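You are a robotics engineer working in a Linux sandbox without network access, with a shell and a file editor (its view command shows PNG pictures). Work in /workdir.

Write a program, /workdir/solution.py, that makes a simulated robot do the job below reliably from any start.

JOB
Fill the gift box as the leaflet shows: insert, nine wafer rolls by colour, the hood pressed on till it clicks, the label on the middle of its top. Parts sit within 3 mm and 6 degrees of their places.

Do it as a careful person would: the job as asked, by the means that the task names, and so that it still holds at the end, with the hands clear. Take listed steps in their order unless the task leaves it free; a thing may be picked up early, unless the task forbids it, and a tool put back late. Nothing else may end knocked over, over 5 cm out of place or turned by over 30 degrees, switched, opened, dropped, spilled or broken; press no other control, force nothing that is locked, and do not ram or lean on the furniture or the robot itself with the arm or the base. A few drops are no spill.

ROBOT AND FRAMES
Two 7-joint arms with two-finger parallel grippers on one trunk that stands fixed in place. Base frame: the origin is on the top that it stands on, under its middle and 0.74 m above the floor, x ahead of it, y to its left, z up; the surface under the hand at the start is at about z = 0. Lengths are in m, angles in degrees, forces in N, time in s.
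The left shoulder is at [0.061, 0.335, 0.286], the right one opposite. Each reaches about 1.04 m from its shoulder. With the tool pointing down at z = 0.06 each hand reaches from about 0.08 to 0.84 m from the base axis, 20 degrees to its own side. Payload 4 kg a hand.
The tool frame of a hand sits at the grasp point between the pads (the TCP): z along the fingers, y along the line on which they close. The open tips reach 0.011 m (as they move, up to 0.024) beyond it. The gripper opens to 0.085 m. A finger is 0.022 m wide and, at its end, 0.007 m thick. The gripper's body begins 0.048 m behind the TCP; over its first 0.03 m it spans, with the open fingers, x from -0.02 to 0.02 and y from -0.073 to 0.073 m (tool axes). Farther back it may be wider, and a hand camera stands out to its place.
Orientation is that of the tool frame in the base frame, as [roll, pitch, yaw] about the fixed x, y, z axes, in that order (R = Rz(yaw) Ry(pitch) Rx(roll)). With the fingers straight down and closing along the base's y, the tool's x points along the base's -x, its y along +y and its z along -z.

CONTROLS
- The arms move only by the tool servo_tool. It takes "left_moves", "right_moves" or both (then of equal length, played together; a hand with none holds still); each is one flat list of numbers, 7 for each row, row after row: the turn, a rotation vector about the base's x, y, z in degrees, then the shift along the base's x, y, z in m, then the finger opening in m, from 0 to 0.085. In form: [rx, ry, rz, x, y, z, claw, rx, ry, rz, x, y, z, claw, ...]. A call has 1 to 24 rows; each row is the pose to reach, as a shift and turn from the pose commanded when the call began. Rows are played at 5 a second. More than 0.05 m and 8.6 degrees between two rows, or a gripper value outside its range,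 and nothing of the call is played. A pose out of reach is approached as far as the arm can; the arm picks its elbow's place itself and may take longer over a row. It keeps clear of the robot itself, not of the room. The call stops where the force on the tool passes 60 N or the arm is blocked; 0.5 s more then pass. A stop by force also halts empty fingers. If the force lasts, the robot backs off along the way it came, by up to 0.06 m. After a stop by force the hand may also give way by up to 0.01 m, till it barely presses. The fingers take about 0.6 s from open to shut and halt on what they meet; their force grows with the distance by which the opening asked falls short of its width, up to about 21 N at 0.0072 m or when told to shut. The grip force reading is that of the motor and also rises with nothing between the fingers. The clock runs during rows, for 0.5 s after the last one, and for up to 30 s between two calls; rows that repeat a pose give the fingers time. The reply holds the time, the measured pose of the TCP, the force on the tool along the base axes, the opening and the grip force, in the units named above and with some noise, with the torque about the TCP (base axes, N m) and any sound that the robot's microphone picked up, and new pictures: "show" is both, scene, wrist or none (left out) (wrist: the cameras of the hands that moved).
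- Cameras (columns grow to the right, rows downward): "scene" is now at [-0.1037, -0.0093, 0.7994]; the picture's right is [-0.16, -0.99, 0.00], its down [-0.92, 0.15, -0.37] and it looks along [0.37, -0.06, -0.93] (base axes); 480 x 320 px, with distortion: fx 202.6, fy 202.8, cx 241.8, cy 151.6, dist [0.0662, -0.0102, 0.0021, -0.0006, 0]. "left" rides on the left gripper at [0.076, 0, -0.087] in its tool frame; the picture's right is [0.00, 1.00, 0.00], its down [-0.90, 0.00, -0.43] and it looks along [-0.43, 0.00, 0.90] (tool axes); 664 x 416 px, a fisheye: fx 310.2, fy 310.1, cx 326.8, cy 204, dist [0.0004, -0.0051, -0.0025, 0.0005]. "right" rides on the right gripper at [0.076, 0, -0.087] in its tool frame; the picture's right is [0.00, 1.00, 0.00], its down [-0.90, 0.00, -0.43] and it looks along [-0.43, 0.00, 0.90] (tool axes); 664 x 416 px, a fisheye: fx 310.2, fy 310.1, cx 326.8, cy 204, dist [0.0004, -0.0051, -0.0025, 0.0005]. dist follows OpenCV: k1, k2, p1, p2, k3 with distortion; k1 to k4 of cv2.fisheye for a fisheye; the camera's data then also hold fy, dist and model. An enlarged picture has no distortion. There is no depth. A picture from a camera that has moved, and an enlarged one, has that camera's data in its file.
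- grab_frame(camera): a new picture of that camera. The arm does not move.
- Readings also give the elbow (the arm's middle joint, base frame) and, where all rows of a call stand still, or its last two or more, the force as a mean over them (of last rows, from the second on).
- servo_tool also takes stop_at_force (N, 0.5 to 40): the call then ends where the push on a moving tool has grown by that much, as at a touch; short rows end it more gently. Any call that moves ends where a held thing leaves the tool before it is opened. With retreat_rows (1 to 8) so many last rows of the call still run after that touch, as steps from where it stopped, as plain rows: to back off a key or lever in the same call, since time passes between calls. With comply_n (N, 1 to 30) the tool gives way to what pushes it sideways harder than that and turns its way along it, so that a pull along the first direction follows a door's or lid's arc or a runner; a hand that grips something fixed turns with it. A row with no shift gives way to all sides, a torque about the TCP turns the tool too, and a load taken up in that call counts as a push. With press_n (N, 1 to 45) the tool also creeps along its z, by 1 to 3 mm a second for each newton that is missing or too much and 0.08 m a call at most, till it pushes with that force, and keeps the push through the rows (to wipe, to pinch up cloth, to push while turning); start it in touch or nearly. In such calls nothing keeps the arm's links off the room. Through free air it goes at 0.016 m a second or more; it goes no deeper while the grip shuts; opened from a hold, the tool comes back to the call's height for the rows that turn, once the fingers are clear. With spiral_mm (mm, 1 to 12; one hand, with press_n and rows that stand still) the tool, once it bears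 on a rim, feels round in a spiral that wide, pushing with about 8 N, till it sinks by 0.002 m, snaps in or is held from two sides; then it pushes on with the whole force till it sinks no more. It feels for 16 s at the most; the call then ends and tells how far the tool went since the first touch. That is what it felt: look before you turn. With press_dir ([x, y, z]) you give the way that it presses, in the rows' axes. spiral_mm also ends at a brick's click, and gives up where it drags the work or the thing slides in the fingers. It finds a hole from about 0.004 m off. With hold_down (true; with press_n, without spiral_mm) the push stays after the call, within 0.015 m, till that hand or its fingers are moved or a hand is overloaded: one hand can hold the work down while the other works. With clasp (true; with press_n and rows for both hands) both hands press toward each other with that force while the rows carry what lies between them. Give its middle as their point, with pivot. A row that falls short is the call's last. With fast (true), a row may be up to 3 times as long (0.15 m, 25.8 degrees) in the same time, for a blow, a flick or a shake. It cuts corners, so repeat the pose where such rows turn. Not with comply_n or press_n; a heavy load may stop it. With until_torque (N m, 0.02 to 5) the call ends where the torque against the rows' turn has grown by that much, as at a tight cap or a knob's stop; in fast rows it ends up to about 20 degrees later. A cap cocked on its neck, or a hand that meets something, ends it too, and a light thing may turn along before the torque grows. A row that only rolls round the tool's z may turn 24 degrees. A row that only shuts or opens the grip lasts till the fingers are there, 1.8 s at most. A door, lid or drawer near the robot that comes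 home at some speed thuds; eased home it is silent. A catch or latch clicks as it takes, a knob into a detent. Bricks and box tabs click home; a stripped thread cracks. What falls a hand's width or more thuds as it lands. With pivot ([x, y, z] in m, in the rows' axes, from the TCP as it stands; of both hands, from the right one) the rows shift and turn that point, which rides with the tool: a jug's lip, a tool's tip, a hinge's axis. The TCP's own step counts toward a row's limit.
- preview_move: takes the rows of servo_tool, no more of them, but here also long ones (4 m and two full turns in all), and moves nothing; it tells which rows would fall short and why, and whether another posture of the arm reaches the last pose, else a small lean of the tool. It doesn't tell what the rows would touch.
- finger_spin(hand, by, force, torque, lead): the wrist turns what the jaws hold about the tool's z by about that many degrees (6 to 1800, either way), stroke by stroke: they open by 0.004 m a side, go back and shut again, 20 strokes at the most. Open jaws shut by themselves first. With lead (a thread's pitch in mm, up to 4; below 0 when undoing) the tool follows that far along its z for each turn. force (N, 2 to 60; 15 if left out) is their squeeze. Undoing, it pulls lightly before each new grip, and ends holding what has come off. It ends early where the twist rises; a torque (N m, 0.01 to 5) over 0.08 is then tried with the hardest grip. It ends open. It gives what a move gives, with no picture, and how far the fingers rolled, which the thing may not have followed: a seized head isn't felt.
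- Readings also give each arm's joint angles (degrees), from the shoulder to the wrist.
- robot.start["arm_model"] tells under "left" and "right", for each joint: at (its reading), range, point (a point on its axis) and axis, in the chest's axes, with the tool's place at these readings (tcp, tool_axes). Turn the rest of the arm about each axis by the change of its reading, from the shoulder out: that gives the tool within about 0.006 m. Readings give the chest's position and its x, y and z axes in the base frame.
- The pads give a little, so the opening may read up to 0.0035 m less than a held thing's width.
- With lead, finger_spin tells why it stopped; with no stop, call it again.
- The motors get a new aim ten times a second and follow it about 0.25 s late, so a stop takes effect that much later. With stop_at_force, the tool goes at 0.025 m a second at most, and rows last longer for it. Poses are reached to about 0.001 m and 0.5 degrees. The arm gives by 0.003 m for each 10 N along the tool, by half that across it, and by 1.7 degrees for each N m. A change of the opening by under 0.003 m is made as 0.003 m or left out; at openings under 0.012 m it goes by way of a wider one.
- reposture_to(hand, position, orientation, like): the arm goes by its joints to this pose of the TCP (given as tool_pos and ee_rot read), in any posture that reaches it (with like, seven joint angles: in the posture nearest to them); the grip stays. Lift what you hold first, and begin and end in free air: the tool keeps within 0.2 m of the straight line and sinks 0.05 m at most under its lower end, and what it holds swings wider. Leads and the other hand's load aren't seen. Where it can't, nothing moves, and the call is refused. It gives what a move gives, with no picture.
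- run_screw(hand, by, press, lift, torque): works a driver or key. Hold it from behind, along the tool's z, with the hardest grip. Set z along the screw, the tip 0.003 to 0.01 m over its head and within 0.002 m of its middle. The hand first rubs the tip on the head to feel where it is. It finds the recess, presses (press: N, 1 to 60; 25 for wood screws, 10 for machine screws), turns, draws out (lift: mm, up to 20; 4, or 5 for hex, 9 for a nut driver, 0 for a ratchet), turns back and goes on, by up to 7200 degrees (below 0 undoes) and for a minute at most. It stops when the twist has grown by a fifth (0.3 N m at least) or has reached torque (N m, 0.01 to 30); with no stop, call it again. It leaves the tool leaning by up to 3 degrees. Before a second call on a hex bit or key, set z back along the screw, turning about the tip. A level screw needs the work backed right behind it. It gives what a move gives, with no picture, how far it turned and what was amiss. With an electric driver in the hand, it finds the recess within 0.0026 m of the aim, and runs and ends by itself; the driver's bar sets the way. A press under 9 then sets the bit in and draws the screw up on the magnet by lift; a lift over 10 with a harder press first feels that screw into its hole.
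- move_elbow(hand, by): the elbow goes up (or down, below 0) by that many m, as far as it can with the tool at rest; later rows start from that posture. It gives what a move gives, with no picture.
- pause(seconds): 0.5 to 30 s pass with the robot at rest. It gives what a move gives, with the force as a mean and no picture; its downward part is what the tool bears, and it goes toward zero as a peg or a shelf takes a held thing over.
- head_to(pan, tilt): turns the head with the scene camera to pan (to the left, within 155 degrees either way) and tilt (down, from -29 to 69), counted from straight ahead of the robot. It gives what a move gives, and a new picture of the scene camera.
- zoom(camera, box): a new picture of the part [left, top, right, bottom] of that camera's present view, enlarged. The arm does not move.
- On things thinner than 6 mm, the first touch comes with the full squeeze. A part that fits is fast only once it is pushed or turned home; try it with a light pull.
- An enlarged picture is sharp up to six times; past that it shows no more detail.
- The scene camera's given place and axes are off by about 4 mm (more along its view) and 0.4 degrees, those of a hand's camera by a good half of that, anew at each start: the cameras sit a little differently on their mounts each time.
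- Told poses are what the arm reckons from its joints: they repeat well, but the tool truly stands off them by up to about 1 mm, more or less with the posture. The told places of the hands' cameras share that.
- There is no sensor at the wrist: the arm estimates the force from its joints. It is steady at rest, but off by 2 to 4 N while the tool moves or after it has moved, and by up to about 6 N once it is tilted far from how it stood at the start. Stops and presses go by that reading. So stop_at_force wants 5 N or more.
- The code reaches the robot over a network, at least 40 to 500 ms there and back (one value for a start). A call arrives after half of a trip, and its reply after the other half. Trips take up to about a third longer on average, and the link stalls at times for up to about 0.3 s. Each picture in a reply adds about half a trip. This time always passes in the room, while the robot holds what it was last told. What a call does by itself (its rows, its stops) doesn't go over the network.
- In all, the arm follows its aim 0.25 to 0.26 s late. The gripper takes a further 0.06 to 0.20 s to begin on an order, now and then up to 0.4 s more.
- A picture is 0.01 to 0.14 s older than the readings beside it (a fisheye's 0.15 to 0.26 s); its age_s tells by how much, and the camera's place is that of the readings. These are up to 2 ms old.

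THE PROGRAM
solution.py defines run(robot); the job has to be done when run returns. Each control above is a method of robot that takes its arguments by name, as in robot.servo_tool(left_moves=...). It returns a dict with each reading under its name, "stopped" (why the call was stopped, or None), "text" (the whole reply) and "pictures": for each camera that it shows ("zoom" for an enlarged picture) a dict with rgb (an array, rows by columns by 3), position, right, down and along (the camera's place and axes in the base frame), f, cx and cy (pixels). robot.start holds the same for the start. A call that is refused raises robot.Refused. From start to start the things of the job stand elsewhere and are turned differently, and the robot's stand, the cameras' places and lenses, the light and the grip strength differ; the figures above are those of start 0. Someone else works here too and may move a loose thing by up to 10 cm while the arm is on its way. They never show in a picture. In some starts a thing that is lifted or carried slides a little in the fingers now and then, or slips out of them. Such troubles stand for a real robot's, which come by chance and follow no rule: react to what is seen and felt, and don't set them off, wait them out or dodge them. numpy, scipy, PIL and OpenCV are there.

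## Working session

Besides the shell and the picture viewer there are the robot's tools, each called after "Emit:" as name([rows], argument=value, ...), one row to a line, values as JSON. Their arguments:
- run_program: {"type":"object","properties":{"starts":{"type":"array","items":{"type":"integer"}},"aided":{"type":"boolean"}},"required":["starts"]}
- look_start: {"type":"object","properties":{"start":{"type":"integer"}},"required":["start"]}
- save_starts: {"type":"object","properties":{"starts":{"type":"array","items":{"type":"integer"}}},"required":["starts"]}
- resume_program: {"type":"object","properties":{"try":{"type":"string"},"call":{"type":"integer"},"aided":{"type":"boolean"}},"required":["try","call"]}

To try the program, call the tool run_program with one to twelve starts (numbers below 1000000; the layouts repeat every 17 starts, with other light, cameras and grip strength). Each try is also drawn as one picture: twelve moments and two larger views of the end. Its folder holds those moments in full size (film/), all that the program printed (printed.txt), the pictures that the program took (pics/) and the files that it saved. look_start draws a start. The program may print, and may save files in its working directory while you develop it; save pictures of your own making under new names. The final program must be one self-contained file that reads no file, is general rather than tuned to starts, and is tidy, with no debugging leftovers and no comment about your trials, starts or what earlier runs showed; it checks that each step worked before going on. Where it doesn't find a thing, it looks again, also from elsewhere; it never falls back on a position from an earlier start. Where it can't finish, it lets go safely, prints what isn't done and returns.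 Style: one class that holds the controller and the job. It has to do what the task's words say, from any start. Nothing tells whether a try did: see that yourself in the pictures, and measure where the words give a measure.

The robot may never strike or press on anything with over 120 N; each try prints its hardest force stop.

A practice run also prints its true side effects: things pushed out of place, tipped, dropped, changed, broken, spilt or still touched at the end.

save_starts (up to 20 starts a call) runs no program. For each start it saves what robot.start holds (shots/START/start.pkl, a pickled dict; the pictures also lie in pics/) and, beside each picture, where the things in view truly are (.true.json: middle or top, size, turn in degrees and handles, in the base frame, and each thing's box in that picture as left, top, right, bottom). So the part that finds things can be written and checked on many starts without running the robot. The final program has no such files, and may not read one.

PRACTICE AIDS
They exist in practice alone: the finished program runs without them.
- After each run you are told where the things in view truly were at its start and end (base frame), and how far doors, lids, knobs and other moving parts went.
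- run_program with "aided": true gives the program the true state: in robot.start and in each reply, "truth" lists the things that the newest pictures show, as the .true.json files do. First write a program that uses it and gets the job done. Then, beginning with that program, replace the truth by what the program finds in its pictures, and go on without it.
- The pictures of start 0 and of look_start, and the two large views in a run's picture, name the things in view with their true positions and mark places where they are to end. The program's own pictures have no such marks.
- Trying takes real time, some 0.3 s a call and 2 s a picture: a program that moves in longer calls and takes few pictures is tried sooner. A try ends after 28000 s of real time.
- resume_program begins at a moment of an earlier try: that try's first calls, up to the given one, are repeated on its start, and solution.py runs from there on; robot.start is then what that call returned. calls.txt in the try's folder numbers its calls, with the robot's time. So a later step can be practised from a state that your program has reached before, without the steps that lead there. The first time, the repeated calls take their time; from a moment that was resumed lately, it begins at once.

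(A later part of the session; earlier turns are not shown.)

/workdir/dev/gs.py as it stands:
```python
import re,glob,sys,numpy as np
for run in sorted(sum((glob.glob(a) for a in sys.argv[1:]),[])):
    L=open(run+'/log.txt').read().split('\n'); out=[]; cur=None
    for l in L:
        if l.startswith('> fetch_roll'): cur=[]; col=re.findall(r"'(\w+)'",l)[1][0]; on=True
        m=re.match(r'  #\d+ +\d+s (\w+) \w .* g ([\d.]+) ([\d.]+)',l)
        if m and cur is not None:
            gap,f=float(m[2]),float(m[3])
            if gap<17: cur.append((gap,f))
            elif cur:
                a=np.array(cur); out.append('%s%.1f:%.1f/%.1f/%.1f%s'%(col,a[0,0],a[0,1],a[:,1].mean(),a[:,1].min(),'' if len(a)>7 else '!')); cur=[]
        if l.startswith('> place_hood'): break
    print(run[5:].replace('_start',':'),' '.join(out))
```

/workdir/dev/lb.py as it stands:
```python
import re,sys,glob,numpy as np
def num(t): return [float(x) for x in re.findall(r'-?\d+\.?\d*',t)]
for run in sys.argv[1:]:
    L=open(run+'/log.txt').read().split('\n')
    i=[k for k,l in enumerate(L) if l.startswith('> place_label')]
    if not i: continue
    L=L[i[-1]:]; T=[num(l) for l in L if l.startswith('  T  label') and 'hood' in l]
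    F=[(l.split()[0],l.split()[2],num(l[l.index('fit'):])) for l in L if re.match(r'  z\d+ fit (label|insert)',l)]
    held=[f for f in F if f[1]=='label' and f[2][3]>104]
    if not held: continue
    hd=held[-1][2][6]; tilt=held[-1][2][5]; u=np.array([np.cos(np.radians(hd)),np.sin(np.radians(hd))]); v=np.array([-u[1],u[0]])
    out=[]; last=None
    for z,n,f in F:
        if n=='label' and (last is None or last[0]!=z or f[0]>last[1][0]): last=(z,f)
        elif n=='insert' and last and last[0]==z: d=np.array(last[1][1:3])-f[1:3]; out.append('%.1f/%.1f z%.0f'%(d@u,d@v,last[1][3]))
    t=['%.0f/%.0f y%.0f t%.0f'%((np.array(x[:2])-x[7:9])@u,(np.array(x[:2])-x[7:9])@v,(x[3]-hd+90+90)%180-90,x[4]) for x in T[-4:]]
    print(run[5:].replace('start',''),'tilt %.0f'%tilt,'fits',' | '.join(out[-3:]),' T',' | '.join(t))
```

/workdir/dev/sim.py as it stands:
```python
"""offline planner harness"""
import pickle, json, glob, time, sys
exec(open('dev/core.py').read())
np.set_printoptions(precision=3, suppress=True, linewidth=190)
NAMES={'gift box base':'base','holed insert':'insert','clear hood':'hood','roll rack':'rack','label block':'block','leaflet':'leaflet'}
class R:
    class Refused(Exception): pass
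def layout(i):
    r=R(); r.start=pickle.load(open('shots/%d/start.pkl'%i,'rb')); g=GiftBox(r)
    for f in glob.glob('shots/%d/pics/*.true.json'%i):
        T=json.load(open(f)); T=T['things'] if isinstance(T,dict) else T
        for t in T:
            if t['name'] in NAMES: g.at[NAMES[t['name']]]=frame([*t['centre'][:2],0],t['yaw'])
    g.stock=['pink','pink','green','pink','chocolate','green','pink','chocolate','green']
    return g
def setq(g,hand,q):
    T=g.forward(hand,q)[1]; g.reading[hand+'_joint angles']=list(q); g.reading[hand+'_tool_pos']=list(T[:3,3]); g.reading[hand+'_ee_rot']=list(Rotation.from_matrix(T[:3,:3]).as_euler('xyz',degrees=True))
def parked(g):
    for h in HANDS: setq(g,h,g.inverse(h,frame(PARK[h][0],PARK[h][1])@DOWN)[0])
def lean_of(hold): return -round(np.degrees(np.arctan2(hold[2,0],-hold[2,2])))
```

```bash
cd /workdir; cat dev/dry.sh; grep -n "roll_follows\|def find_label\|def see_label\|def fit_held\|def holds" dev/*.py | grep -v "^dev/core\|^dev/e[0-9]" | cut -c1-170
```

```text
# dry.sh "args1" "args2": two rehearsal processes; prints only what is not plain OK
(timeout 3000 python dev/dry.py $1 > /tmp/a.txt 2>&1 & timeout 3000 python dev/dry.py $2 > /tmp/b.txt 2>&1; wait); cat /tmp/a.txt /tmp/b.txt | grep -vE "OK +[0-9]+s/" | sed 's/Trouble: //g' | cut -c1-260; echo "plain OK: $(cat /tmp/a.txt /tmp/b.txt | grep -cE 'OK +[0-9]+s/') of $(cat /tmp/a.txt /tmp/b.txt | wc -l)"
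dev/dry.py:38:    def fit_held(s,*a): return True
dev/dry.py:39:    def holds(s,h): return bool(s.held[h])
dev/dry.py:40:    def roll_follows(s,*a): return True
dev/dry.py:42:    def find_label(s,h,guess,*a): return guess,None
```

```bash
cd /workdir; sed -i 's/    def roll_follows(s,\*a): return True/    def roll_slide(s,*a): return 0/' dev/dry.py; timeout 570 bash dev/dry.sh "0 3 5" "7 12 10" 2>&1 | tail -12 | cut -c1-200
```

```text
5  OK   {'l rival place_label': -3} 684s/18s
7  OK   {'r rival place_label': -2} 654s/16s
12  OK   {'r rival place_label': -2} 669s/16s
10  OK   {'l rival place_label': -2} 693s/20s
plain OK: 2 of 6
```

Emit:
run_program(starts=[1032,1097,1044,1094,37,1008,41,42,44,45,46,47], aided=true)

```text
start 1032: the program ran to its end; ended at 812 s after 418 calls; force stops 0; side effects: none; picture: runs/050_start1032/film.png
truly, at the start (base frame, m): gift box base middle [0.241, 0.054, 0.01], turned 10.0 degrees; holed insert middle [0.18, 0.302, 0.015], turned -87.0 degrees; pink wafer roll middle [0.215, -0.068, 0.048], turned -90.0 degrees; pink wafer roll middle [0.215, -0.12, 0.048], turned -90.0 degrees; pink wafer roll middle [0.215, -0.172, 0.048], turned -90.0 degrees; pink wafer roll middle [0.265, -0.068, 0.048], turned -90.0 degrees; chocolate wafer roll middle [0.265, -0.12, 0.048], turned -90.0 degrees; chocolate wafer roll middle [0.265, -0.172, 0.048], turned -90.0 degrees; green wafer roll middle [0.315, -0.068, 0.048], turned -90.0 degrees; green wafer roll middle [0.315, -0.12, 0.048], turned -90.0 degrees; green wafer roll middle [0.315, -0.172, 0.048], turned -90.0 degrees; gift label middle [0.387, 0.156, 0.046], turned -103.0 degrees; clear hood middle [0.334, 0.293, 0.043], turned -36.0 degrees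; leaflet middle [0.585, 0.195, 0.133], turned -88.0 degrees; label block middle [0.412, 0.151, 0.023], turned -103.0 degrees; roll rack middle [0.265, -0.12, 0.015], turned -90.0 degrees
truly, at the end (base frame, m): gift box base middle [0.246, 0.054, 0.01], turned 9.0 degrees; holed insert middle [0.246, 0.054, 0.019], turned 9.0 degrees; pink wafer roll middle [0.228, 0.063, 0.047], turned -81.0 degrees; pink wafer roll middle [0.311, 0.051, 0.047], turned -81.0 degrees; pink wafer roll middle [0.184, 0.032, 0.047], turned -67.0 degrees; pink wafer roll middle [0.26, 0.068, 0.047], turned -81.0 degrees; chocolate wafer roll middle [0.215, 0.037, 0.047], turned -66.0 degrees; chocolate wafer roll middle [0.279, 0.047, 0.047], turned -66.0 degrees; green wafer roll middle [0.197, 0.058, 0.047], turned -66.0 degrees; green wafer roll middle [0.247, 0.041, 0.047], turned -66.0 degrees; green wafer roll middle [0.291, 0.073, 0.047], turned -65.0 degrees; gift label middle [0.244, 0.053, 0.096], turned 23.0 degrees; clear hood middle [0.246, 0.054, 0.053], turned 9.0 degrees; tea towel middle [0.224, 0.669, 0.023], its own corners [[0.287, 0.771, 0.034], [0.172, 0.753, 0.001], [0.217, 0.622, 0.058], [0.321, 0.606, 0.005]], 26% lying open; roll rack middle [0.265, -0.12, 0.015], turned -90.0 degrees
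Trouble: the fingers met something on the way to the insert.
The gift box is filled, shut and labelled.

start 1097: the program ran to its end; ended at 749 s after 402 calls; force stops 0; side effects: none; picture: runs/050_start1097/film.png
truly, at the start (base frame, m): gift box base middle [0.311, -0.084, 0.01], turned -28.0 degrees; holed insert middle [0.245, 0.183, 0.015], turned 78.0 degrees; pink wafer roll middle [0.265, -0.268, 0.048], turned -90.0 degrees; pink wafer roll middle [0.265, -0.32, 0.048], turned -90.0 degrees; pink wafer roll middle [0.265, -0.372, 0.048], turned -90.0 degrees; pink wafer roll middle [0.315, -0.268, 0.048], turned -90.0 degrees; chocolate wafer roll middle [0.315, -0.32, 0.048], turned -90.0 degrees; chocolate wafer roll middle [0.315, -0.372, 0.048], turned -90.0 degrees; green wafer roll middle [0.365, -0.268, 0.048], turned -90.0 degrees; green wafer roll middle [0.365, -0.32, 0.048], turned -90.0 degrees; green wafer roll middle [0.365, -0.372, 0.048], turned -90.0 degrees; gift label middle [0.448, 0.015, 0.046], turned -99.0 degrees; clear hood middle [0.35, 0.142, 0.043], turned -99.0 degrees; label block middle [0.474, 0.011, 0.023], turned -99.0 degrees; leaflet middle [0.644, -0.021, 0.133], turned -90.0 degrees; roll rack middle [0.315, -0.32, 0.015], turned -90.0 degrees
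truly, at the end (base frame, m): gift box base middle [0.315, -0.086, 0.01], turned -28.0 degrees; holed insert middle [0.314, -0.086, 0.019], turned -29.0 degrees; pink wafer roll middle [0.306, -0.067, 0.047], turned -58.0 degrees; pink wafer roll middle [0.334, -0.082, 0.047], turned -44.0 degrees; pink wafer roll middle [0.252, -0.066, 0.047], turned 166.0 degrees; pink wafer roll middle [0.365, -0.127, 0.047], turned -72.0 degrees; chocolate wafer roll middle [0.337, -0.112, 0.047], turned -58.0 degrees; chocolate wafer roll middle [0.281, -0.082, 0.047], turned -43.0 degrees; green wafer roll middle [0.363, -0.098, 0.047], turned -59.0 degrees; green wafer roll middle [0.279, -0.052, 0.047], turned -43.0 degrees; green wafer roll middle [0.308, -0.097, 0.047], turned -45.0 degrees; gift label middle [0.314, -0.086, 0.098], turned 152.0 degrees; clear hood middle [0.314, -0.085, 0.054], turned -28.0 degrees; tea towel middle [0.274, 0.47, 0.023], its own corners [[0.336, 0.571, 0.034], [0.222, 0.553, 0.001], [0.267, 0.422, 0.058], [0.37, 0.406, 0.005]], 26% lying open; roll rack middle [0.315, -0.32, 0.015], turned -90.0 degrees
The gift box is filled, shut and labelled.

start 1044: the program ran to its end; ended at 684 s after 391 calls; force stops 0; side effects: none; picture: runs/050_start1044/film.png
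truly, at the start (base frame, m): gift box base middle [0.215, -0.003, 0.01], turned -112.0 degrees; holed insert middle [0.171, 0.254, 0.015], turned 84.0 degrees; pink wafer roll middle [0.164, -0.209, 0.048], turned -90.0 degrees; pink wafer roll middle [0.164, -0.261, 0.048], turned -90.0 degrees; pink wafer roll middle [0.164, -0.313, 0.048], turned -90.0 degrees; pink wafer roll middle [0.214, -0.209, 0.048], turned -90.0 degrees; chocolate wafer roll middle [0.214, -0.261, 0.048], turned -90.0 degrees; chocolate wafer roll middle [0.214, -0.313, 0.048], turned -90.0 degrees; green wafer roll middle [0.264, -0.209, 0.048], turned -90.0 degrees; green wafer roll middle [0.264, -0.261, 0.048], turned -90.0 degrees; green wafer roll middle [0.264, -0.313, 0.048], turned -90.0 degrees; gift label middle [0.326, -0.01, 0.046], turned -94.0 degrees; clear hood middle [0.284, 0.233, 0.043], turned -102.0 degrees; leaflet middle [0.503, -0.075, 0.133], turned -90.0 degrees; label block middle [0.352, -0.012, 0.023], turned -94.0 degrees; roll rack middle [0.214, -0.261, 0.015], turned -90.0 degrees
truly, at the end (base frame, m): gift box base middle [0.217, -0.005, 0.01], turned -112.0 degrees; holed insert middle [0.218, -0.005, 0.019], turned 68.0 degrees; pink wafer roll middle [0.204, -0.07, 0.047], turned -157.0 degrees; pink wafer roll middle [0.201, -0.017, 0.047], turned -142.0 degrees; pink wafer roll middle [0.213, 0.013, 0.047], turned -113.0 degrees; pink wafer roll middle [0.253, 0.049, 0.047], turned -142.0 degrees; chocolate wafer roll middle [0.217, -0.041, 0.047], turned -126.0 degrees; chocolate wafer roll middle [0.241, 0.019, 0.047], turned -112.0 degrees; green wafer roll middle [0.224, 0.044, 0.047], turned -52.0 degrees; green wafer roll middle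 [0.229, -0.01, 0.047], turned -112.0 degrees; green wafer roll middle [0.189, -0.047, 0.047], turned -82.0 degrees; gift label middle [0.218, -0.005, 0.096], turned 43.0 degrees; clear hood middle [0.217, -0.005, 0.053], turned -112.0 degrees; tea towel middle [0.174, 0.52, 0.023], its own corners [[0.236, 0.621, 0.034], [0.122, 0.603, 0.001], [0.167, 0.472, 0.058], [0.27, 0.456, 0.005]], 26% lying open; roll rack middle [0.214, -0.261, 0.015], turned -90.0 degrees; leaflet middle [0.503, -0.075, 0.133], turned -90.0 degrees
The gift box is filled, shut and labelled.

start 1094: the program ran to its end; ended at 865 s after 458 calls; force stops 0; side effects: none; picture: runs/050_start1094/film.png
truly, at the start (base frame, m): gift box base middle [0.229, -0.049, 0.01], turned -75.0 degrees; holed insert middle [0.14, 0.191, 0.015], turned -68.0 degrees; pink wafer roll middle [0.16, -0.216, 0.048], turned -88.0 degrees; pink wafer roll middle [0.162, -0.268, 0.048], turned -88.0 degrees; pink wafer roll middle [0.163, -0.32, 0.048], turned -88.0 degrees; pink wafer roll middle [0.21, -0.215, 0.048], turned -88.0 degrees; chocolate wafer roll middle [0.212, -0.267, 0.048], turned -88.0 degrees; chocolate wafer roll middle [0.213, -0.319, 0.048], turned -88.0 degrees; green wafer roll middle [0.26, -0.213, 0.048], turned -88.0 degrees; green wafer roll middle [0.262, -0.265, 0.048], turned -88.0 degrees; green wafer roll middle [0.263, -0.317, 0.048], turned -88.0 degrees; gift label middle [0.331, 0.059, 0.046], turned -99.0 degrees; clear hood middle [0.279, 0.232, 0.043], turned -96.0 degrees; leaflet middle [0.528, -0.085, 0.133], turned -86.0 degrees; label block middle [0.357, 0.055, 0.023], turned -99.0 degrees; roll rack middle [0.212, -0.267,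 0.015], turned -88.0 degrees
truly, at the end (base frame, m): gift box base middle [0.229, -0.048, 0.01], turned -75.0 degrees; holed insert middle [0.229, -0.047, 0.019], turned 105.0 degrees; pink wafer roll middle [0.258, -0.106, 0.047], turned -162.0 degrees; pink wafer roll middle [0.213, -0.036, 0.047], turned 78.0 degrees; pink wafer roll middle [0.222, -0.066, 0.047], turned -72.0 degrees; pink wafer roll middle [0.224, 0.017, 0.047], turned -102.0 degrees; chocolate wafer roll middle [0.249, -0.074, 0.047], turned -90.0 degrees; chocolate wafer roll middle [0.233, -0.014, 0.047], turned -72.0 degrees; green wafer roll middle [0.241, -0.045, 0.047], turned -103.0 degrees; green wafer roll middle [0.23, -0.098, 0.047], turned -62.0 degrees; green wafer roll middle [0.205, -0.005, 0.047], turned -42.0 degrees; gift label middle [0.23, -0.048, 0.096], turned 132.0 degrees; clear hood middle [0.229, -0.048, 0.053], turned -75.0 degrees; tea towel middle [0.174, 0.52, 0.023], its own corners [[0.236, 0.621, 0.034], [0.122, 0.603, 0.001], [0.167, 0.472, 0.058], [0.27, 0.456, 0.005]], 26% lying open; roll rack middle [0.212, -0.267, 0.015], turned -88.0 degrees; leaflet middle [0.528, -0.085, 0.133], turned -86.0 degrees
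Trouble: the label does not come off.
The gift box is filled, shut and labelled.

start 37: the program ran to its end; ended at 1006 s after 534 calls; force stops 0; side effects: none; picture: runs/050_start37/film.png
truly, at the start (base frame, m): gift box base middle [0.212, -0.076, 0.01], turned -91.0 degrees; holed insert middle [0.136, 0.199, 0.015], turned -96.0 degrees; pink wafer roll middle [0.165, -0.218, 0.048], turned -90.0 degrees; pink wafer roll middle [0.165, -0.27, 0.048], turned -90.0 degrees; pink wafer roll middle [0.165, -0.322, 0.048], turned -90.0 degrees; pink wafer roll middle [0.215, -0.218, 0.048], turned -90.0 degrees; chocolate wafer roll middle [0.215, -0.27, 0.048], turned -90.0 degrees; chocolate wafer roll middle [0.215, -0.322, 0.048], turned -90.0 degrees; green wafer roll middle [0.265, -0.218, 0.048], turned -90.0 degrees; green wafer roll middle [0.265, -0.27, 0.048], turned -90.0 degrees; green wafer roll middle [0.265, -0.322, 0.048], turned -90.0 degrees; gift label middle [0.298, 0.011, 0.046], turned -74.0 degrees; clear hood middle [0.263, 0.188, 0.043], turned -85.0 degrees; leaflet middle [0.521, -0.157, 0.133], turned -85.0 degrees; label block middle [0.323, 0.018, 0.023], turned -74.0 degrees; roll rack middle [0.215, -0.27, 0.015], turned -90.0 degrees
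truly, at the end (base frame, m): gift box base middle [0.189, -0.086, 0.01], turned -81.0 degrees; holed insert middle [0.19, -0.086, 0.019], turned 99.0 degrees; pink wafer roll middle [0.211, -0.148, 0.047], turned 173.0 degrees; pink wafer roll middle [0.179, -0.104, 0.047], turned 59.0 degrees; pink wafer roll middle [0.175, -0.073, 0.047], turned -89.0 degrees; pink wafer roll middle [0.192, -0.022, 0.047], turned -97.0 degrees; chocolate wafer roll middle [0.206, -0.115, 0.047], turned -97.0 degrees; chocolate wafer roll middle [0.197, -0.052, 0.047], turned -96.0 degrees; green wafer roll middle [0.202, -0.084, 0.047], turned -68.0 degrees; green wafer roll middle [0.184, -0.135, 0.047], turned -66.0 degrees; green wafer roll middle [0.17, -0.041, 0.047], turned -53.0 degrees; gift label middle [0.19, -0.068, 0.097], turned 9.0 degrees; clear hood middle [0.189, -0.086, 0.053], turned -81.0 degrees; tea towel middle [0.174, 0.52, 0.023], its own corners [[0.236, 0.621, 0.034], [0.122, 0.603, 0.001], [0.167, 0.472, 0.058], [0.27, 0.456, 0.005]], 26% lying open; roll rack middle [0.215, -0.27, 0.015], turned -90.0 degrees; leaflet middle [0.521, -0.157, 0.133], turned -85.0 degrees
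Trouble: the hood is not where it was.
Trouble: the hood is not where it was.
Trouble: the label is not on the hood.
Trouble: the label is not on the hood.
Trouble: the label is not on the hood.
The label lies 17.5 mm off the middle of the hood.
The gift box is filled, shut and labelled.

start 1008: the program ran to its end; ended at 773 s after 391 calls; force stops 0; side effects: none; picture: runs/050_start1008/film.png
truly, at the start (base frame, m): gift box base middle [0.265, 0.066, 0.01], turned -173.0 degrees; holed insert middle [0.194, 0.294, 0.015], turned -105.0 degrees; pink wafer roll middle [0.215, -0.068, 0.048], turned -90.0 degrees; pink wafer roll middle [0.215, -0.12, 0.048], turned -90.0 degrees; pink wafer roll middle [0.215, -0.172, 0.048], turned -90.0 degrees; pink wafer roll middle [0.265, -0.068, 0.048], turned -90.0 degrees; chocolate wafer roll middle [0.265, -0.12, 0.048], turned -90.0 degrees; chocolate wafer roll middle [0.265, -0.172, 0.048], turned -90.0 degrees; green wafer roll middle [0.315, -0.068, 0.048], turned -90.0 degrees; green wafer roll middle [0.315, -0.12, 0.048], turned -90.0 degrees; green wafer roll middle [0.315, -0.172, 0.048], turned -90.0 degrees; gift label middle [0.382, 0.156, 0.046], turned -95.0 degrees; clear hood middle [0.336, 0.305, 0.043], turned 132.0 degrees; leaflet middle [0.562, 0.038, 0.133], turned -92.0 degrees; label block middle [0.408, 0.154, 0.023], turned -95.0 degrees; roll rack middle [0.265, -0.12, 0.015], turned -90.0 degrees
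truly, at the end (base frame, m): gift box base middle [0.268, 0.067, 0.01], turned -172.0 degrees; holed insert middle [0.267, 0.066, 0.019], turned 8.0 degrees; pink wafer roll middle [0.25, 0.076, 0.047], turned -83.0 degrees; pink wafer roll middle [0.332, 0.062, 0.047], turned -82.0 degrees; pink wafer roll middle [0.204, 0.045, 0.047], turned -68.0 degrees; pink wafer roll middle [0.282, 0.08, 0.047], turned -83.0 degrees; chocolate wafer roll middle [0.236, 0.049, 0.047], turned -69.0 degrees; chocolate wafer roll middle [0.3, 0.059, 0.047], turned -68.0 degrees; green wafer roll middle [0.218, 0.071, 0.047], turned -69.0 degrees; green wafer roll middle [0.268, 0.054, 0.047], turned -68.0 degrees; green wafer roll middle [0.314, 0.084, 0.047], turned -68.0 degrees; gift label middle [0.267, 0.066, 0.096], turned 154.0 degrees; clear hood middle [0.268, 0.067, 0.053], turned -172.0 degrees; tea towel middle [0.224, 0.67, 0.023], its own corners [[0.286, 0.771, 0.034], [0.172, 0.753, 0.001], [0.217, 0.622, 0.058], [0.32, 0.606, 0.005]], 26% lying open; roll rack middle [0.265, -0.12, 0.015], turned -90.0 degrees
The gift box is filled, shut and labelled.

start 41: the program ran to its end; ended at 784 s after 391 calls; force stops 0; side effects: none; picture: runs/050_start41/film.png
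truly, at the start (base frame, m): gift box base middle [0.215, -0.003, 0.01], turned -112.0 degrees; holed insert middle [0.171, 0.254, 0.015], turned 84.0 degrees; pink wafer roll middle [0.164, -0.209, 0.048], turned -90.0 degrees; pink wafer roll middle [0.164, -0.261, 0.048], turned -90.0 degrees; pink wafer roll middle [0.164, -0.313, 0.048], turned -90.0 degrees; pink wafer roll middle [0.214, -0.209, 0.048], turned -90.0 degrees; chocolate wafer roll middle [0.214, -0.261, 0.048], turned -90.0 degrees; chocolate wafer roll middle [0.214, -0.313, 0.048], turned -90.0 degrees; green wafer roll middle [0.264, -0.209, 0.048], turned -90.0 degrees; green wafer roll middle [0.264, -0.261, 0.048], turned -90.0 degrees; green wafer roll middle [0.264, -0.313, 0.048], turned -90.0 degrees; gift label middle [0.326, -0.01, 0.046], turned -94.0 degrees; clear hood middle [0.284, 0.233, 0.043], turned -102.0 degrees; leaflet middle [0.503, -0.075, 0.133], turned -90.0 degrees; label block middle [0.352, -0.012, 0.023], turned -94.0 degrees; roll rack middle [0.214, -0.261, 0.015], turned -90.0 degrees
truly, at the end (base frame, m): gift box base middle [0.216, -0.003, 0.01], turned -112.0 degrees; holed insert middle [0.217, -0.003, 0.019], turned 68.0 degrees; pink wafer roll middle [0.203, -0.067, 0.047], turned -156.0 degrees; pink wafer roll middle [0.2, -0.014, 0.047], turned -142.0 degrees; pink wafer roll middle [0.212, 0.016, 0.047], turned -112.0 degrees; pink wafer roll middle [0.252, 0.052, 0.047], turned -142.0 degrees; chocolate wafer roll middle [0.217, -0.037, 0.047], turned -127.0 degrees; chocolate wafer roll middle [0.24, 0.022, 0.047], turned -112.0 degrees; green wafer roll middle [0.223, 0.046, 0.047], turned -52.0 degrees; green wafer roll middle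 [0.227, -0.008, 0.047], turned -112.0 degrees; green wafer roll middle [0.187, -0.044, 0.047], turned -82.0 degrees; gift label middle [0.217, -0.002, 0.096], turned 40.0 degrees; clear hood middle [0.216, -0.003, 0.053], turned -112.0 degrees; tea towel middle [0.174, 0.52, 0.023], its own corners [[0.236, 0.621, 0.034], [0.122, 0.603, 0.001], [0.167, 0.472, 0.058], [0.27, 0.456, 0.005]], 26% lying open; roll rack middle [0.214, -0.261, 0.015], turned -90.0 degrees; leaflet middle [0.503, -0.075, 0.133], turned -90.0 degrees
The gift box is filled, shut and labelled.

start 42: the program ran to its end; ended at 674 s after 389 calls; force stops 0; side effects: none; picture: runs/050_start42/film.png
truly, at the start (base frame, m): gift box base middle [0.241, 0.013, 0.01], turned 17.0 degrees; holed insert middle [0.204, 0.194, 0.015], turned 99.0 degrees; pink wafer roll middle [0.21, -0.166, 0.048], turned -94.0 degrees; pink wafer roll middle [0.206, -0.217, 0.048], turned -94.0 degrees; pink wafer roll middle [0.202, -0.269, 0.048], turned -94.0 degrees; pink wafer roll middle [0.26, -0.169, 0.048], turned -94.0 degrees; chocolate wafer roll middle [0.256, -0.221, 0.048], turned -94.0 degrees; chocolate wafer roll middle [0.252, -0.273, 0.048], turned -94.0 degrees; green wafer roll middle [0.31, -0.173, 0.048], turned -94.0 degrees; green wafer roll middle [0.306, -0.225, 0.048], turned -94.0 degrees; green wafer roll middle [0.302, -0.277, 0.048], turned -94.0 degrees; gift label middle [0.402, 0.039, 0.046], turned -85.0 degrees; clear hood middle [0.336, 0.245, 0.043], turned -88.0 degrees; label block middle [0.428, 0.041, 0.023], turned -85.0 degrees; leaflet middle [0.586, -0.023, 0.133], turned -90.0 degrees; roll rack middle [0.256, -0.221, 0.015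], turned -94.0 degrees
truly, at the end (base frame, m): gift box base middle [0.238, 0.011, 0.01], turned 17.0 degrees; holed insert middle [0.238, 0.011, 0.019], turned -163.0 degrees; pink wafer roll middle [0.256, 0.003, 0.047], turned -90.0 degrees; pink wafer roll middle [0.296, 0.041, 0.047], turned -31.0 degrees; pink wafer roll middle [0.226, -0.006, 0.047], turned 180.0 degrees; pink wafer roll middle [0.173, 0.003, 0.047], turned -60.0 degrees; chocolate wafer roll middle [0.204, 0.013, 0.047], turned -19.0 degrees; chocolate wafer roll middle [0.266, 0.032, 0.047], turned 0.0 degrees; green wafer roll middle [0.235, 0.022, 0.047], turned -60.0 degrees; green wafer roll middle [0.287, 0.013, 0.047], turned -60.0 degrees; green wafer roll middle [0.195, -0.015, 0.047], turned -30.0 degrees; gift label middle [0.237, 0.011, 0.096], turned 20.0 degrees; clear hood middle [0.238, 0.011, 0.053], turned -163.0 degrees; tea towel middle [0.224, 0.57, 0.023], its own corners [[0.286, 0.671, 0.034], [0.172, 0.653, 0.001], [0.217, 0.522, 0.058], [0.32, 0.506, 0.005]], 26% lying open; roll rack middle [0.256, -0.221, 0.015], turned -94.0 degrees
The gift box is filled, shut and labelled.

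start 44: the program ran to its end; ended at 768 s after 389 calls; force stops 0; side effects: none; picture: runs/050_start44/film.png
truly, at the start (base frame, m): gift box base middle [0.269, 0.012, 0.01], turned 178.0 degrees; holed insert middle [0.202, 0.268, 0.015], turned 119.0 degrees; pink wafer roll middle [0.215, -0.168, 0.048], turned -90.0 degrees; pink wafer roll middle [0.215, -0.22, 0.048], turned -90.0 degrees; pink wafer roll middle [0.215, -0.272, 0.048], turned -90.0 degrees; pink wafer roll middle [0.265, -0.168, 0.048], turned -90.0 degrees; chocolate wafer roll middle [0.265, -0.22, 0.048], turned -90.0 degrees; chocolate wafer roll middle [0.265, -0.272, 0.048], turned -90.0 degrees; green wafer roll middle [0.315, -0.168, 0.048], turned -90.0 degrees; green wafer roll middle [0.315, -0.22, 0.048], turned -90.0 degrees; green wafer roll middle [0.315, -0.272, 0.048], turned -90.0 degrees; gift label middle [0.387, 0.034, 0.046], turned -96.0 degrees; clear hood middle [0.338, 0.234, 0.043], turned -82.0 degrees; leaflet middle [0.567, -0.002, 0.133], turned -88.0 degrees; label block middle [0.413, 0.032, 0.023], turned -96.0 degrees; roll rack middle [0.265, -0.22, 0.015], turned -90.0 degrees
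truly, at the end (base frame, m): gift box base middle [0.268, 0.011, 0.01], turned 178.0 degrees; holed insert middle [0.268, 0.011, 0.019], turned -2.0 degrees; pink wafer roll middle [0.331, -0.004, 0.047], turned -108.0 degrees; pink wafer roll middle [0.252, 0.024, 0.047], turned -45.0 degrees; pink wafer roll middle [0.284, 0.023, 0.047], turned -32.0 degrees; pink wafer roll middle [0.203, 0.001, 0.047], turned -62.0 degrees; chocolate wafer roll middle [0.3, -0.002, 0.047], turned -62.0 degrees; chocolate wafer roll middle [0.235, 0.0, 0.047], turned -46.0 degrees; green wafer roll middle [0.267, 0.0, 0.047], turned -61.0 degrees; green wafer roll middle [0.22, 0.025, 0.047], turned -47.0 degrees; green wafer roll middle [0.316, 0.022, 0.047], turned -46.0 degrees; gift label middle [0.269, 0.012, 0.096], turned 170.0 degrees; clear hood middle [0.268, 0.011, 0.053], turned 178.0 degrees; tea towel middle [0.224, 0.569, 0.023], its own corners [[0.287, 0.671, 0.034], [0.172, 0.653, 0.001], [0.217, 0.522, 0.058], [0.321, 0.506, 0.005]], 26% lying open; roll rack middle [0.265, -0.22, 0.015], turned -90.0 degrees
The gift box is filled, shut and labelled.

start 45: the program ran to its end; ended at 827 s after 425 calls; force stops 0; side effects: none; picture: runs/050_start45/film.png
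truly, at the start (base frame, m): gift box base middle [0.272, 0.004, 0.01], turned 122.0 degrees; holed insert middle [0.213, 0.228, 0.015], turned 81.0 degrees; pink wafer roll middle [0.215, -0.168, 0.048], turned -90.0 degrees; pink wafer roll middle [0.215, -0.22, 0.048], turned -90.0 degrees; pink wafer roll middle [0.215, -0.272, 0.048], turned -90.0 degrees; pink wafer roll middle [0.265, -0.168, 0.048], turned -90.0 degrees; chocolate wafer roll middle [0.265, -0.22, 0.048], turned -90.0 degrees; chocolate wafer roll middle [0.265, -0.272, 0.048], turned -90.0 degrees; green wafer roll middle [0.315, -0.168, 0.048], turned -90.0 degrees; green wafer roll middle [0.315, -0.22, 0.048], turned -90.0 degrees; green wafer roll middle [0.315, -0.272, 0.048], turned -90.0 degrees; gift label middle [0.381, 0.076, 0.046], turned -105.0 degrees; clear hood middle [0.338, 0.246, 0.043], turned -98.0 degrees; leaflet middle [0.573, 0.01, 0.133], turned -94.0 degrees; roll rack middle [0.265, -0.22, 0.015], turned -90.0 degrees; label block middle [0.406, 0.069, 0.023], turned -105.0 degrees
truly, at the end (base frame, m): gift box base middle [0.269, 0.009, 0.01], turned 123.0 degrees; holed insert middle [0.27, 0.008, 0.019], turned 122.0 degrees; pink wafer roll middle [0.315, -0.039, 0.047], turned -103.0 degrees; pink wafer roll middle [0.246, 0.07, 0.047], turned -87.0 degrees; pink wafer roll middle [0.25, 0.016, 0.047], turned 92.0 degrees; pink wafer roll middle [0.268, -0.011, 0.047], turned -72.0 degrees; chocolate wafer roll middle [0.263, 0.043, 0.047], turned -58.0 degrees; chocolate wafer roll middle [0.297, -0.011, 0.047], turned -72.0 degrees; green wafer roll middle [0.281, 0.016, 0.047], turned -117.0 degrees; green wafer roll middle [0.233, 0.043,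 0.047], turned -42.0 degrees; green wafer roll middle [0.285, -0.038, 0.047], turned -42.0 degrees; gift label middle [0.269, 0.009, 0.096], turned 144.0 degrees; clear hood middle [0.269, 0.009, 0.053], turned 123.0 degrees; tea towel middle [0.224, 0.57, 0.023], its own corners [[0.286, 0.671, 0.034], [0.172, 0.653, 0.001], [0.217, 0.522, 0.058], [0.32, 0.506, 0.005]], 26% lying open; roll rack middle [0.265, -0.22, 0.015], turned -90.0 degrees
Trouble: the green roll does not come out of the rack.
The gift box is filled, shut and labelled.

start 46: the program ran to its end; ended at 735 s after 393 calls; force stops 0; side effects: none; picture: runs/050_start46/film.png
truly, at the start (base frame, m): gift box base middle [0.241, 0.054, 0.01], turned 10.0 degrees; holed insert middle [0.18, 0.302, 0.015], turned -87.0 degrees; pink wafer roll middle [0.215, -0.068, 0.048], turned -90.0 degrees; pink wafer roll middle [0.215, -0.12, 0.048], turned -90.0 degrees; pink wafer roll middle [0.215, -0.172, 0.048], turned -90.0 degrees; pink wafer roll middle [0.265, -0.068, 0.048], turned -90.0 degrees; chocolate wafer roll middle [0.265, -0.12, 0.048], turned -90.0 degrees; chocolate wafer roll middle [0.265, -0.172, 0.048], turned -90.0 degrees; green wafer roll middle [0.315, -0.068, 0.048], turned -90.0 degrees; green wafer roll middle [0.315, -0.12, 0.048], turned -90.0 degrees; green wafer roll middle [0.315, -0.172, 0.048], turned -90.0 degrees; gift label middle [0.387, 0.156, 0.046], turned -103.0 degrees; clear hood middle [0.334, 0.293, 0.043], turned -36.0 degrees; leaflet middle [0.585, 0.195, 0.133], turned -88.0 degrees; label block middle [0.412, 0.151, 0.023], turned -103.0 degrees; roll rack middle [0.265, -0.12, 0.015], turned -90.0 degrees
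truly, at the end (base frame, m): gift box base middle [0.247, 0.055, 0.01], turned 9.0 degrees; holed insert middle [0.247, 0.054, 0.019], turned 9.0 degrees; pink wafer roll middle [0.229, 0.064, 0.047], turned -80.0 degrees; pink wafer roll middle [0.312, 0.053, 0.047], turned -80.0 degrees; pink wafer roll middle [0.185, 0.032, 0.047], turned -65.0 degrees; pink wafer roll middle [0.261, 0.07, 0.047], turned -81.0 degrees; chocolate wafer roll middle [0.217, 0.037, 0.047], turned -66.0 degrees; chocolate wafer roll middle [0.281, 0.047, 0.047], turned -64.0 degrees; green wafer roll middle [0.197, 0.059, 0.047], turned -66.0 degrees; green wafer roll middle [0.249, 0.042, 0.047], turned -66.0 degrees; green wafer roll middle [0.292, 0.074, 0.047], turned -66.0 degrees; gift label middle [0.246, 0.055, 0.096], turned 31.0 degrees; clear hood middle [0.247, 0.055, 0.053], turned 9.0 degrees; tea towel middle [0.224, 0.669, 0.023], its own corners [[0.287, 0.771, 0.034], [0.172, 0.753, 0.001], [0.217, 0.622, 0.058], [0.321, 0.606, 0.005]], 26% lying open; roll rack middle [0.265, -0.12, 0.015], turned -90.0 degrees
The gift box is filled, shut and labelled.

start 47: the program ran to its end; ended at 824 s after 439 calls; force stops 0; side effects: none; picture: runs/050_start47/film.png
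truly, at the start (base frame, m): gift box base middle [0.197, 0.014, 0.01], turned 137.0 degrees; holed insert middle [0.162, 0.322, 0.015], turned 79.0 degrees; pink wafer roll middle [0.165, -0.118, 0.048], turned -90.0 degrees; pink wafer roll middle [0.165, -0.17, 0.048], turned -90.0 degrees; pink wafer roll middle [0.165, -0.222, 0.048], turned -90.0 degrees; pink wafer roll middle [0.215, -0.118, 0.048], turned -90.0 degrees; chocolate wafer roll middle [0.215, -0.17, 0.048], turned -90.0 degrees; chocolate wafer roll middle [0.215, -0.222, 0.048], turned -90.0 degrees; green wafer roll middle [0.265, -0.118, 0.048], turned -90.0 degrees; green wafer roll middle [0.265, -0.17, 0.048], turned -90.0 degrees; green wafer roll middle [0.265, -0.222, 0.048], turned -90.0 degrees; gift label middle [0.342, 0.103, 0.046], turned -81.0 degrees; clear hood middle [0.281, 0.342, 0.043], turned 102.0 degrees; leaflet middle [0.528, 0.087, 0.133], turned -88.0 degrees; label block middle [0.367, 0.107, 0.023], turned -81.0 degrees; roll rack middle [0.215, -0.17, 0.015], turned -90.0 degrees
truly, at the end (base frame, m): gift box base middle [0.198, 0.015, 0.01], turned 137.0 degrees; holed insert middle [0.198, 0.014, 0.019], turned -43.0 degrees; pink wafer roll middle [0.219, 0.012, 0.047], turned -88.0 degrees; pink wafer roll middle [0.237, -0.038, 0.047], turned 78.0 degrees; pink wafer roll middle [0.144, 0.049, 0.047], turned -87.0 degrees; pink wafer roll middle [0.195, 0.035, 0.047], turned -72.0 degrees; chocolate wafer roll middle [0.166, 0.027, 0.047], turned -57.0 degrees; chocolate wafer roll middle [0.213, -0.017, 0.047], turned 108.0 degrees; green wafer roll middle [0.172, 0.056, 0.047], turned -57.0 degrees; green wafer roll middle [0.189, 0.005, 0.047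], turned -59.0 degrees; green wafer roll middle [0.241, -0.01, 0.047], turned -28.0 degrees; gift label middle [0.198, 0.014, 0.096], turned 135.0 degrees; clear hood middle [0.198, 0.015, 0.053], turned -43.0 degrees; tea towel middle [0.174, 0.62, 0.023], its own corners [[0.236, 0.721, 0.034], [0.122, 0.703, 0.001], [0.167, 0.572, 0.058], [0.27, 0.556, 0.005]], 26% lying open; roll rack middle [0.215, -0.17, 0.015], turned -90.0 degrees
Trouble: the left arm has no free way.
The gift box is filled, shut and labelled.
```

```bash
cd /workdir; python dev/lb.py runs/050_* 2>&1 | cut -c1-150; grep -h "^V" runs/050_*/log.txt | cut -c1-105; python dev/gs.py 'runs/050_*' | cut -c1-200
```

```text
050_1008 tilt 20 fits 3.8/-0.8 z111 | -0.4/0.3 z96 | -0.6/-0.1 z96  T 6/-1 y-2 t24 | 1/-1 y-3 t2 | 0/-1 y-3 t1 | 1/-1 y-3 t0
050_1032 tilt 20 fits 4.6/0.7 z112 | -0.3/0.9 z96 | -0.2/1.1 z96  T 6/2 y-2 t23 | 1/2 y-2 t1 | 1/2 y-2 t0 | -0/2 y-2 t0
050_1044 tilt 20 fits 4.1/-0.5 z111 | 0.0/0.2 z96 | -0.2/0.1 z96  T 5/-0 y5 t23 | 0/0 y5 t16 | 0/0 y5 t3 | 0/0 y5 t0
050_1094 tilt 20 fits 5.3/-0.7 z111 | -0.2/0.6 z96 | -0.2/0.8 z96  T 5/1 y-3 t28 | 0/0 y-3 t1 | 0/0 y-3 t1 | -1/1 y-3 t0
050_1097 tilt 20 fits 4.6/-0.0 z111 | 0.3/0.1 z96 | 0.4/0.2 z96  T 4/0 y0 t27 | 0/0 y0 t3 | 1/0 y0 t3 | 0/0 y0 t0
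050_37 tilt 30 fits -39.1/1.0 z96 | -0.4/-22.0 z96 | 10.0/-15.1 z96  T 6/0 y5 t25 | -8/2 y14 t27 | -34/1 y11 t33 | -34/1 y10 t33
050_41 tilt 20 fits 4.9/0.2 z111 | -0.1/-0.3 z96 | -0.2/-0.4 z96  T 6/-1 y2 t26 | 0/-1 y2 t3 | 1/-1 y2 t3 | 1/-1 y2 t0
050_42 tilt 20 fits 4.6/0.5 z111 | 0.2/0.9 z96 | -1.9/0.7 z96  T 6/1 y2 t23 | 2/2 y4 t3 | 1/1 y4 t3 | 1/1 y4 t0
050_44 tilt 20 fits 3.8/1.0 z111 | -0.9/0.7 z96 | -1.0/0.9 z96  T 4/1 y5 t27 | -0/1 y7 t3 | -0/1 y7 t3 | -1/1 y7 t0
050_45 tilt 20 fits 4.2/-0.3 z111 | -0.3/-0.9 z96 | -0.3/-0.8 z96  T 4/-0 y5 t25 | 0/0 y6 t2 | 0/0 y6 t2 | 0/0 y6 t0
050_46 tilt 20 fits 4.4/0.9 z111 | 0.2/0.6 z96 | 0.2/0.8 z96  T 6/1 y7 t31 | 0/1 y7 t2 | 1/2 y7 t2 | 0/1 y7 t0
050_47 tilt 20 fits 3.8/-1.3 z111 | -0.4/-0.3 z96 | -0.2/-0.3 z96  T 6/-0 y-1 t24 | 1/-1 y-2 t2 | 1/-1 y-2 t2 | 1/-1 y-2 t0
V nsert [ 1.1  0.9 19. ] y0 t0 |  hood [ 0.  0. 53.] y0 t0 | label [ 1.1  0.9 96. ] y-34 t0 | rolls p-63/
V nsert [ 0.  0. 19.] y0 t0 |  hood [ 0.  0. 53.] y0 t0 | label [-2.1 -0.7 96. ] y14 t0 | rolls p-65/-12/
V nsert [-0.4  0.9 19. ] y0 t0 |  hood [ 0. -0. 53.] y0 t0 | label [-0.4  0.9 96. ] y-25 t0 | rolls p-64/
V nsert [-1.   0.3 19. ] y0 t0 |  hood [ 0.  0. 53.] y0 t0 | label [ 0.3  1.  96. ] y27 t0 | rolls p-64/1
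V nsert [-0.9 -0.5 19. ] y-1 t0 |  hood [-1.4  0.4 54. ] y0 t0 | label [-0.9 -0.5 98. ] y0 t0 | rolls p-6
V nsert [ 0.2  1.  19. ] y0 t0 |  hood [ 0.  0. 53.] y0 t0 | label [-17.6   3.8  97. ] y-90 t0 | rolls p-
V nsert [-0.4  0.9 19. ] y0 t0 |  hood [ 0.  0. 53.] y0 t0 | label [-1.3  0.6 96. ] y-28 t0 | rolls p-64/
V nsert [ 0.  0. 19.] y0 t0 |  hood [ 0.  0. 53.] y0 t0 | label [-1.   0.3 96. ] y3 t0 | rolls p-64/11/47
V nsert [ 0.  0. 19.] y0 t0 |  hood [ 0.  0. 53.] y0 t0 | label [-1. -1. 96.] y-8 t0 | rolls p-63/13/47/t
V nsert [-1.4 -0.3 19. ] y-1 t0 |  hood [ 0.  0. 53.] y0 t0 | label [ 0.  0. 96.] y21 t0 | rolls p-65/-12
V nsert [-0.2 -1.  19. ] y0 t0 |  hood [ 0.  0. 53.] y0 t0 | label [-1.   0.2 96. ] y22 t0 | rolls p-65/-
V nsert [-0.7  0.7 19. ] y0 t0 |  hood [ 0.  0. 53.] y0 t0 | label [-0.7  0.7 96. ] y-2 t0 | rolls p-65/1
050:1008 p14.7:1.8/1.4/1.0 p15.3:1.2/0.9/0.4 p14.1:3.7/3.8/3.2 p14.7:0.6/0.8/0.3 c14.7:0.8/0.9/0.6 c14.7:0.9/1.1/0.5 g14.4:1.0/0.9/0.0 g14.7:0.7/0.9/0.6 g15.3:0.6/0.9/0.6
050:1032 p14.8:0.6/0.9/0.5 p14.1:3.7/3.9/3.5 p14.8:1.1/1.1/0.9 p15.2:0.4/0.4/0.0 c15.2:0.9/0.7/0.2 c14.4:0.9/1.0/0.6 g15.2:0.9/0.9/0.1 g14.4:1.0/1.0/0.5 g14.8:0.5/0.8/0.1
050:1044 p15.3:0.7/0.7/0.2 p15.0:2.3/1.9/1.6 p15.0:1.2/1.1/0.5 p15.3:0.8/0.8/0.5 c15.3:0.7/0.6/0.1 c15.0:2.0/1.7/1.4 g15.0:1.3/1.1/0.8 g15.3:0.8/0.7/0.3 g15.0:1.6/1.6/0.8
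050:1094 p14.8:1.2/1.3/1.0 p15.1:1.1/0.8/0.4 p14.8:1.5/1.3/0.8 p15.1:0.6/0.8/0.4 c15.1:0.6/0.7/0.1 c14.8:1.1/1.2/0.3 g15.1:0.3/0.9/0.3 g14.5:1.4/1.1/0.8 g14.8:1.2/1.1/0.9
050:1097 p14.7:1.3/0.9/0.3 p14.7:0.9/0.7/0.3 p14.3:1.1/1.0/0.7 p14.7:0.5/0.8/0.5 c14.7:1.3/1.2/0.6 c14.7:0.3/1.0/0.3 g15.2:0.6/0.7/0.2 g14.3:1.2/1.0/0.6 g14.7:0.5/0.5/0.1
050:37 p15.1:0.6/0.6/0.3 p14.5:1.8/1.5/1.2 p14.8:0.2/1.1/0.2 p14.8:1.1/0.8/0.2 c15.1:0.8/0.8/0.4 c14.5:1.2/1.4/1.1 g15.1:0.4/0.8/0.4 g14.5:1.1/1.0/0.6 g14.8:1.3/1.2/0.8
050:41 p15.2:0.1/0.3/0.1 p14.7:1.6/1.2/0.6 p14.7:1.2/1.0/0.5 p15.2:0.6/0.6/0.3 c15.2:0.2/0.2/0.1 c14.7:1.0/1.1/0.5 g14.7:1.0/0.8/0.1 g16.3:0.1/0.6/0.1 g15.2:0.4/0.6/0.1
050:42 p14.5:1.3/1.1/0.5 p14.9:0.8/0.8/0.5 p14.9:0.9/0.9/0.7 p14.5:1.9/1.4/1.1 c14.5:1.6/1.6/1.1 c14.9:0.8/0.8/0.3 g14.9:0.7/0.7/0.2 g14.9:0.7/0.8/0.0 g15.2:1.1/0.9/0.4
050:44 p14.8:0.5/0.8/0.5 p15.2:0.2/0.7/0.2 p14.4:1.2/1.1/0.7 p14.8:1.2/1.1/0.6 c15.2:0.6/0.5/0.1 c14.4:1.0/1.1/0.7 g15.2:0.6/0.5/0.1 g14.4:1.5/1.1/0.6 g14.4:0.5/0.7/0.0
050:45 p15.2:0.7/0.6/0.2 p14.4:1.4/1.2/0.6 p14.8:1.3/1.0/0.7 p14.8:1.2/1.0/0.7 c15.2:0.2/0.6/0.0 c14.4:1.5/1.2/0.8 g14.4:0.0/0.1/0.0! g14.4:0.1/0.1/0.1! g14.8:0.5/0.4/0.0 g15.2:0.6/0.7/0.4 g14.4:1.1/1
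050:46 p14.8:1.3/1.0/0.7 p14.8:0.7/0.7/0.4 p15.1:0.5/0.6/0.1 p14.5:1.1/0.9/0.3 c14.8:0.4/0.6/0.1 c14.5:1.5/1.2/0.7 g15.1:0.9/0.9/0.3 g14.5:1.5/1.1/0.3 g14.5:0.8/0.8/0.3
050:47 p15.1:0.7/0.9/0.4 p14.8:1.9/1.6/1.1 p14.8:1.0/1.0/0.6 p15.1:0.5/0.7/0.1 c14.5:0.8/1.0/0.5 c14.8:0.2/1.0/0.2 g15.1:0.2/0.4/0.2 g14.5:0.4/1.0/0.4 g14.8:1.4/0.8/0.4
```

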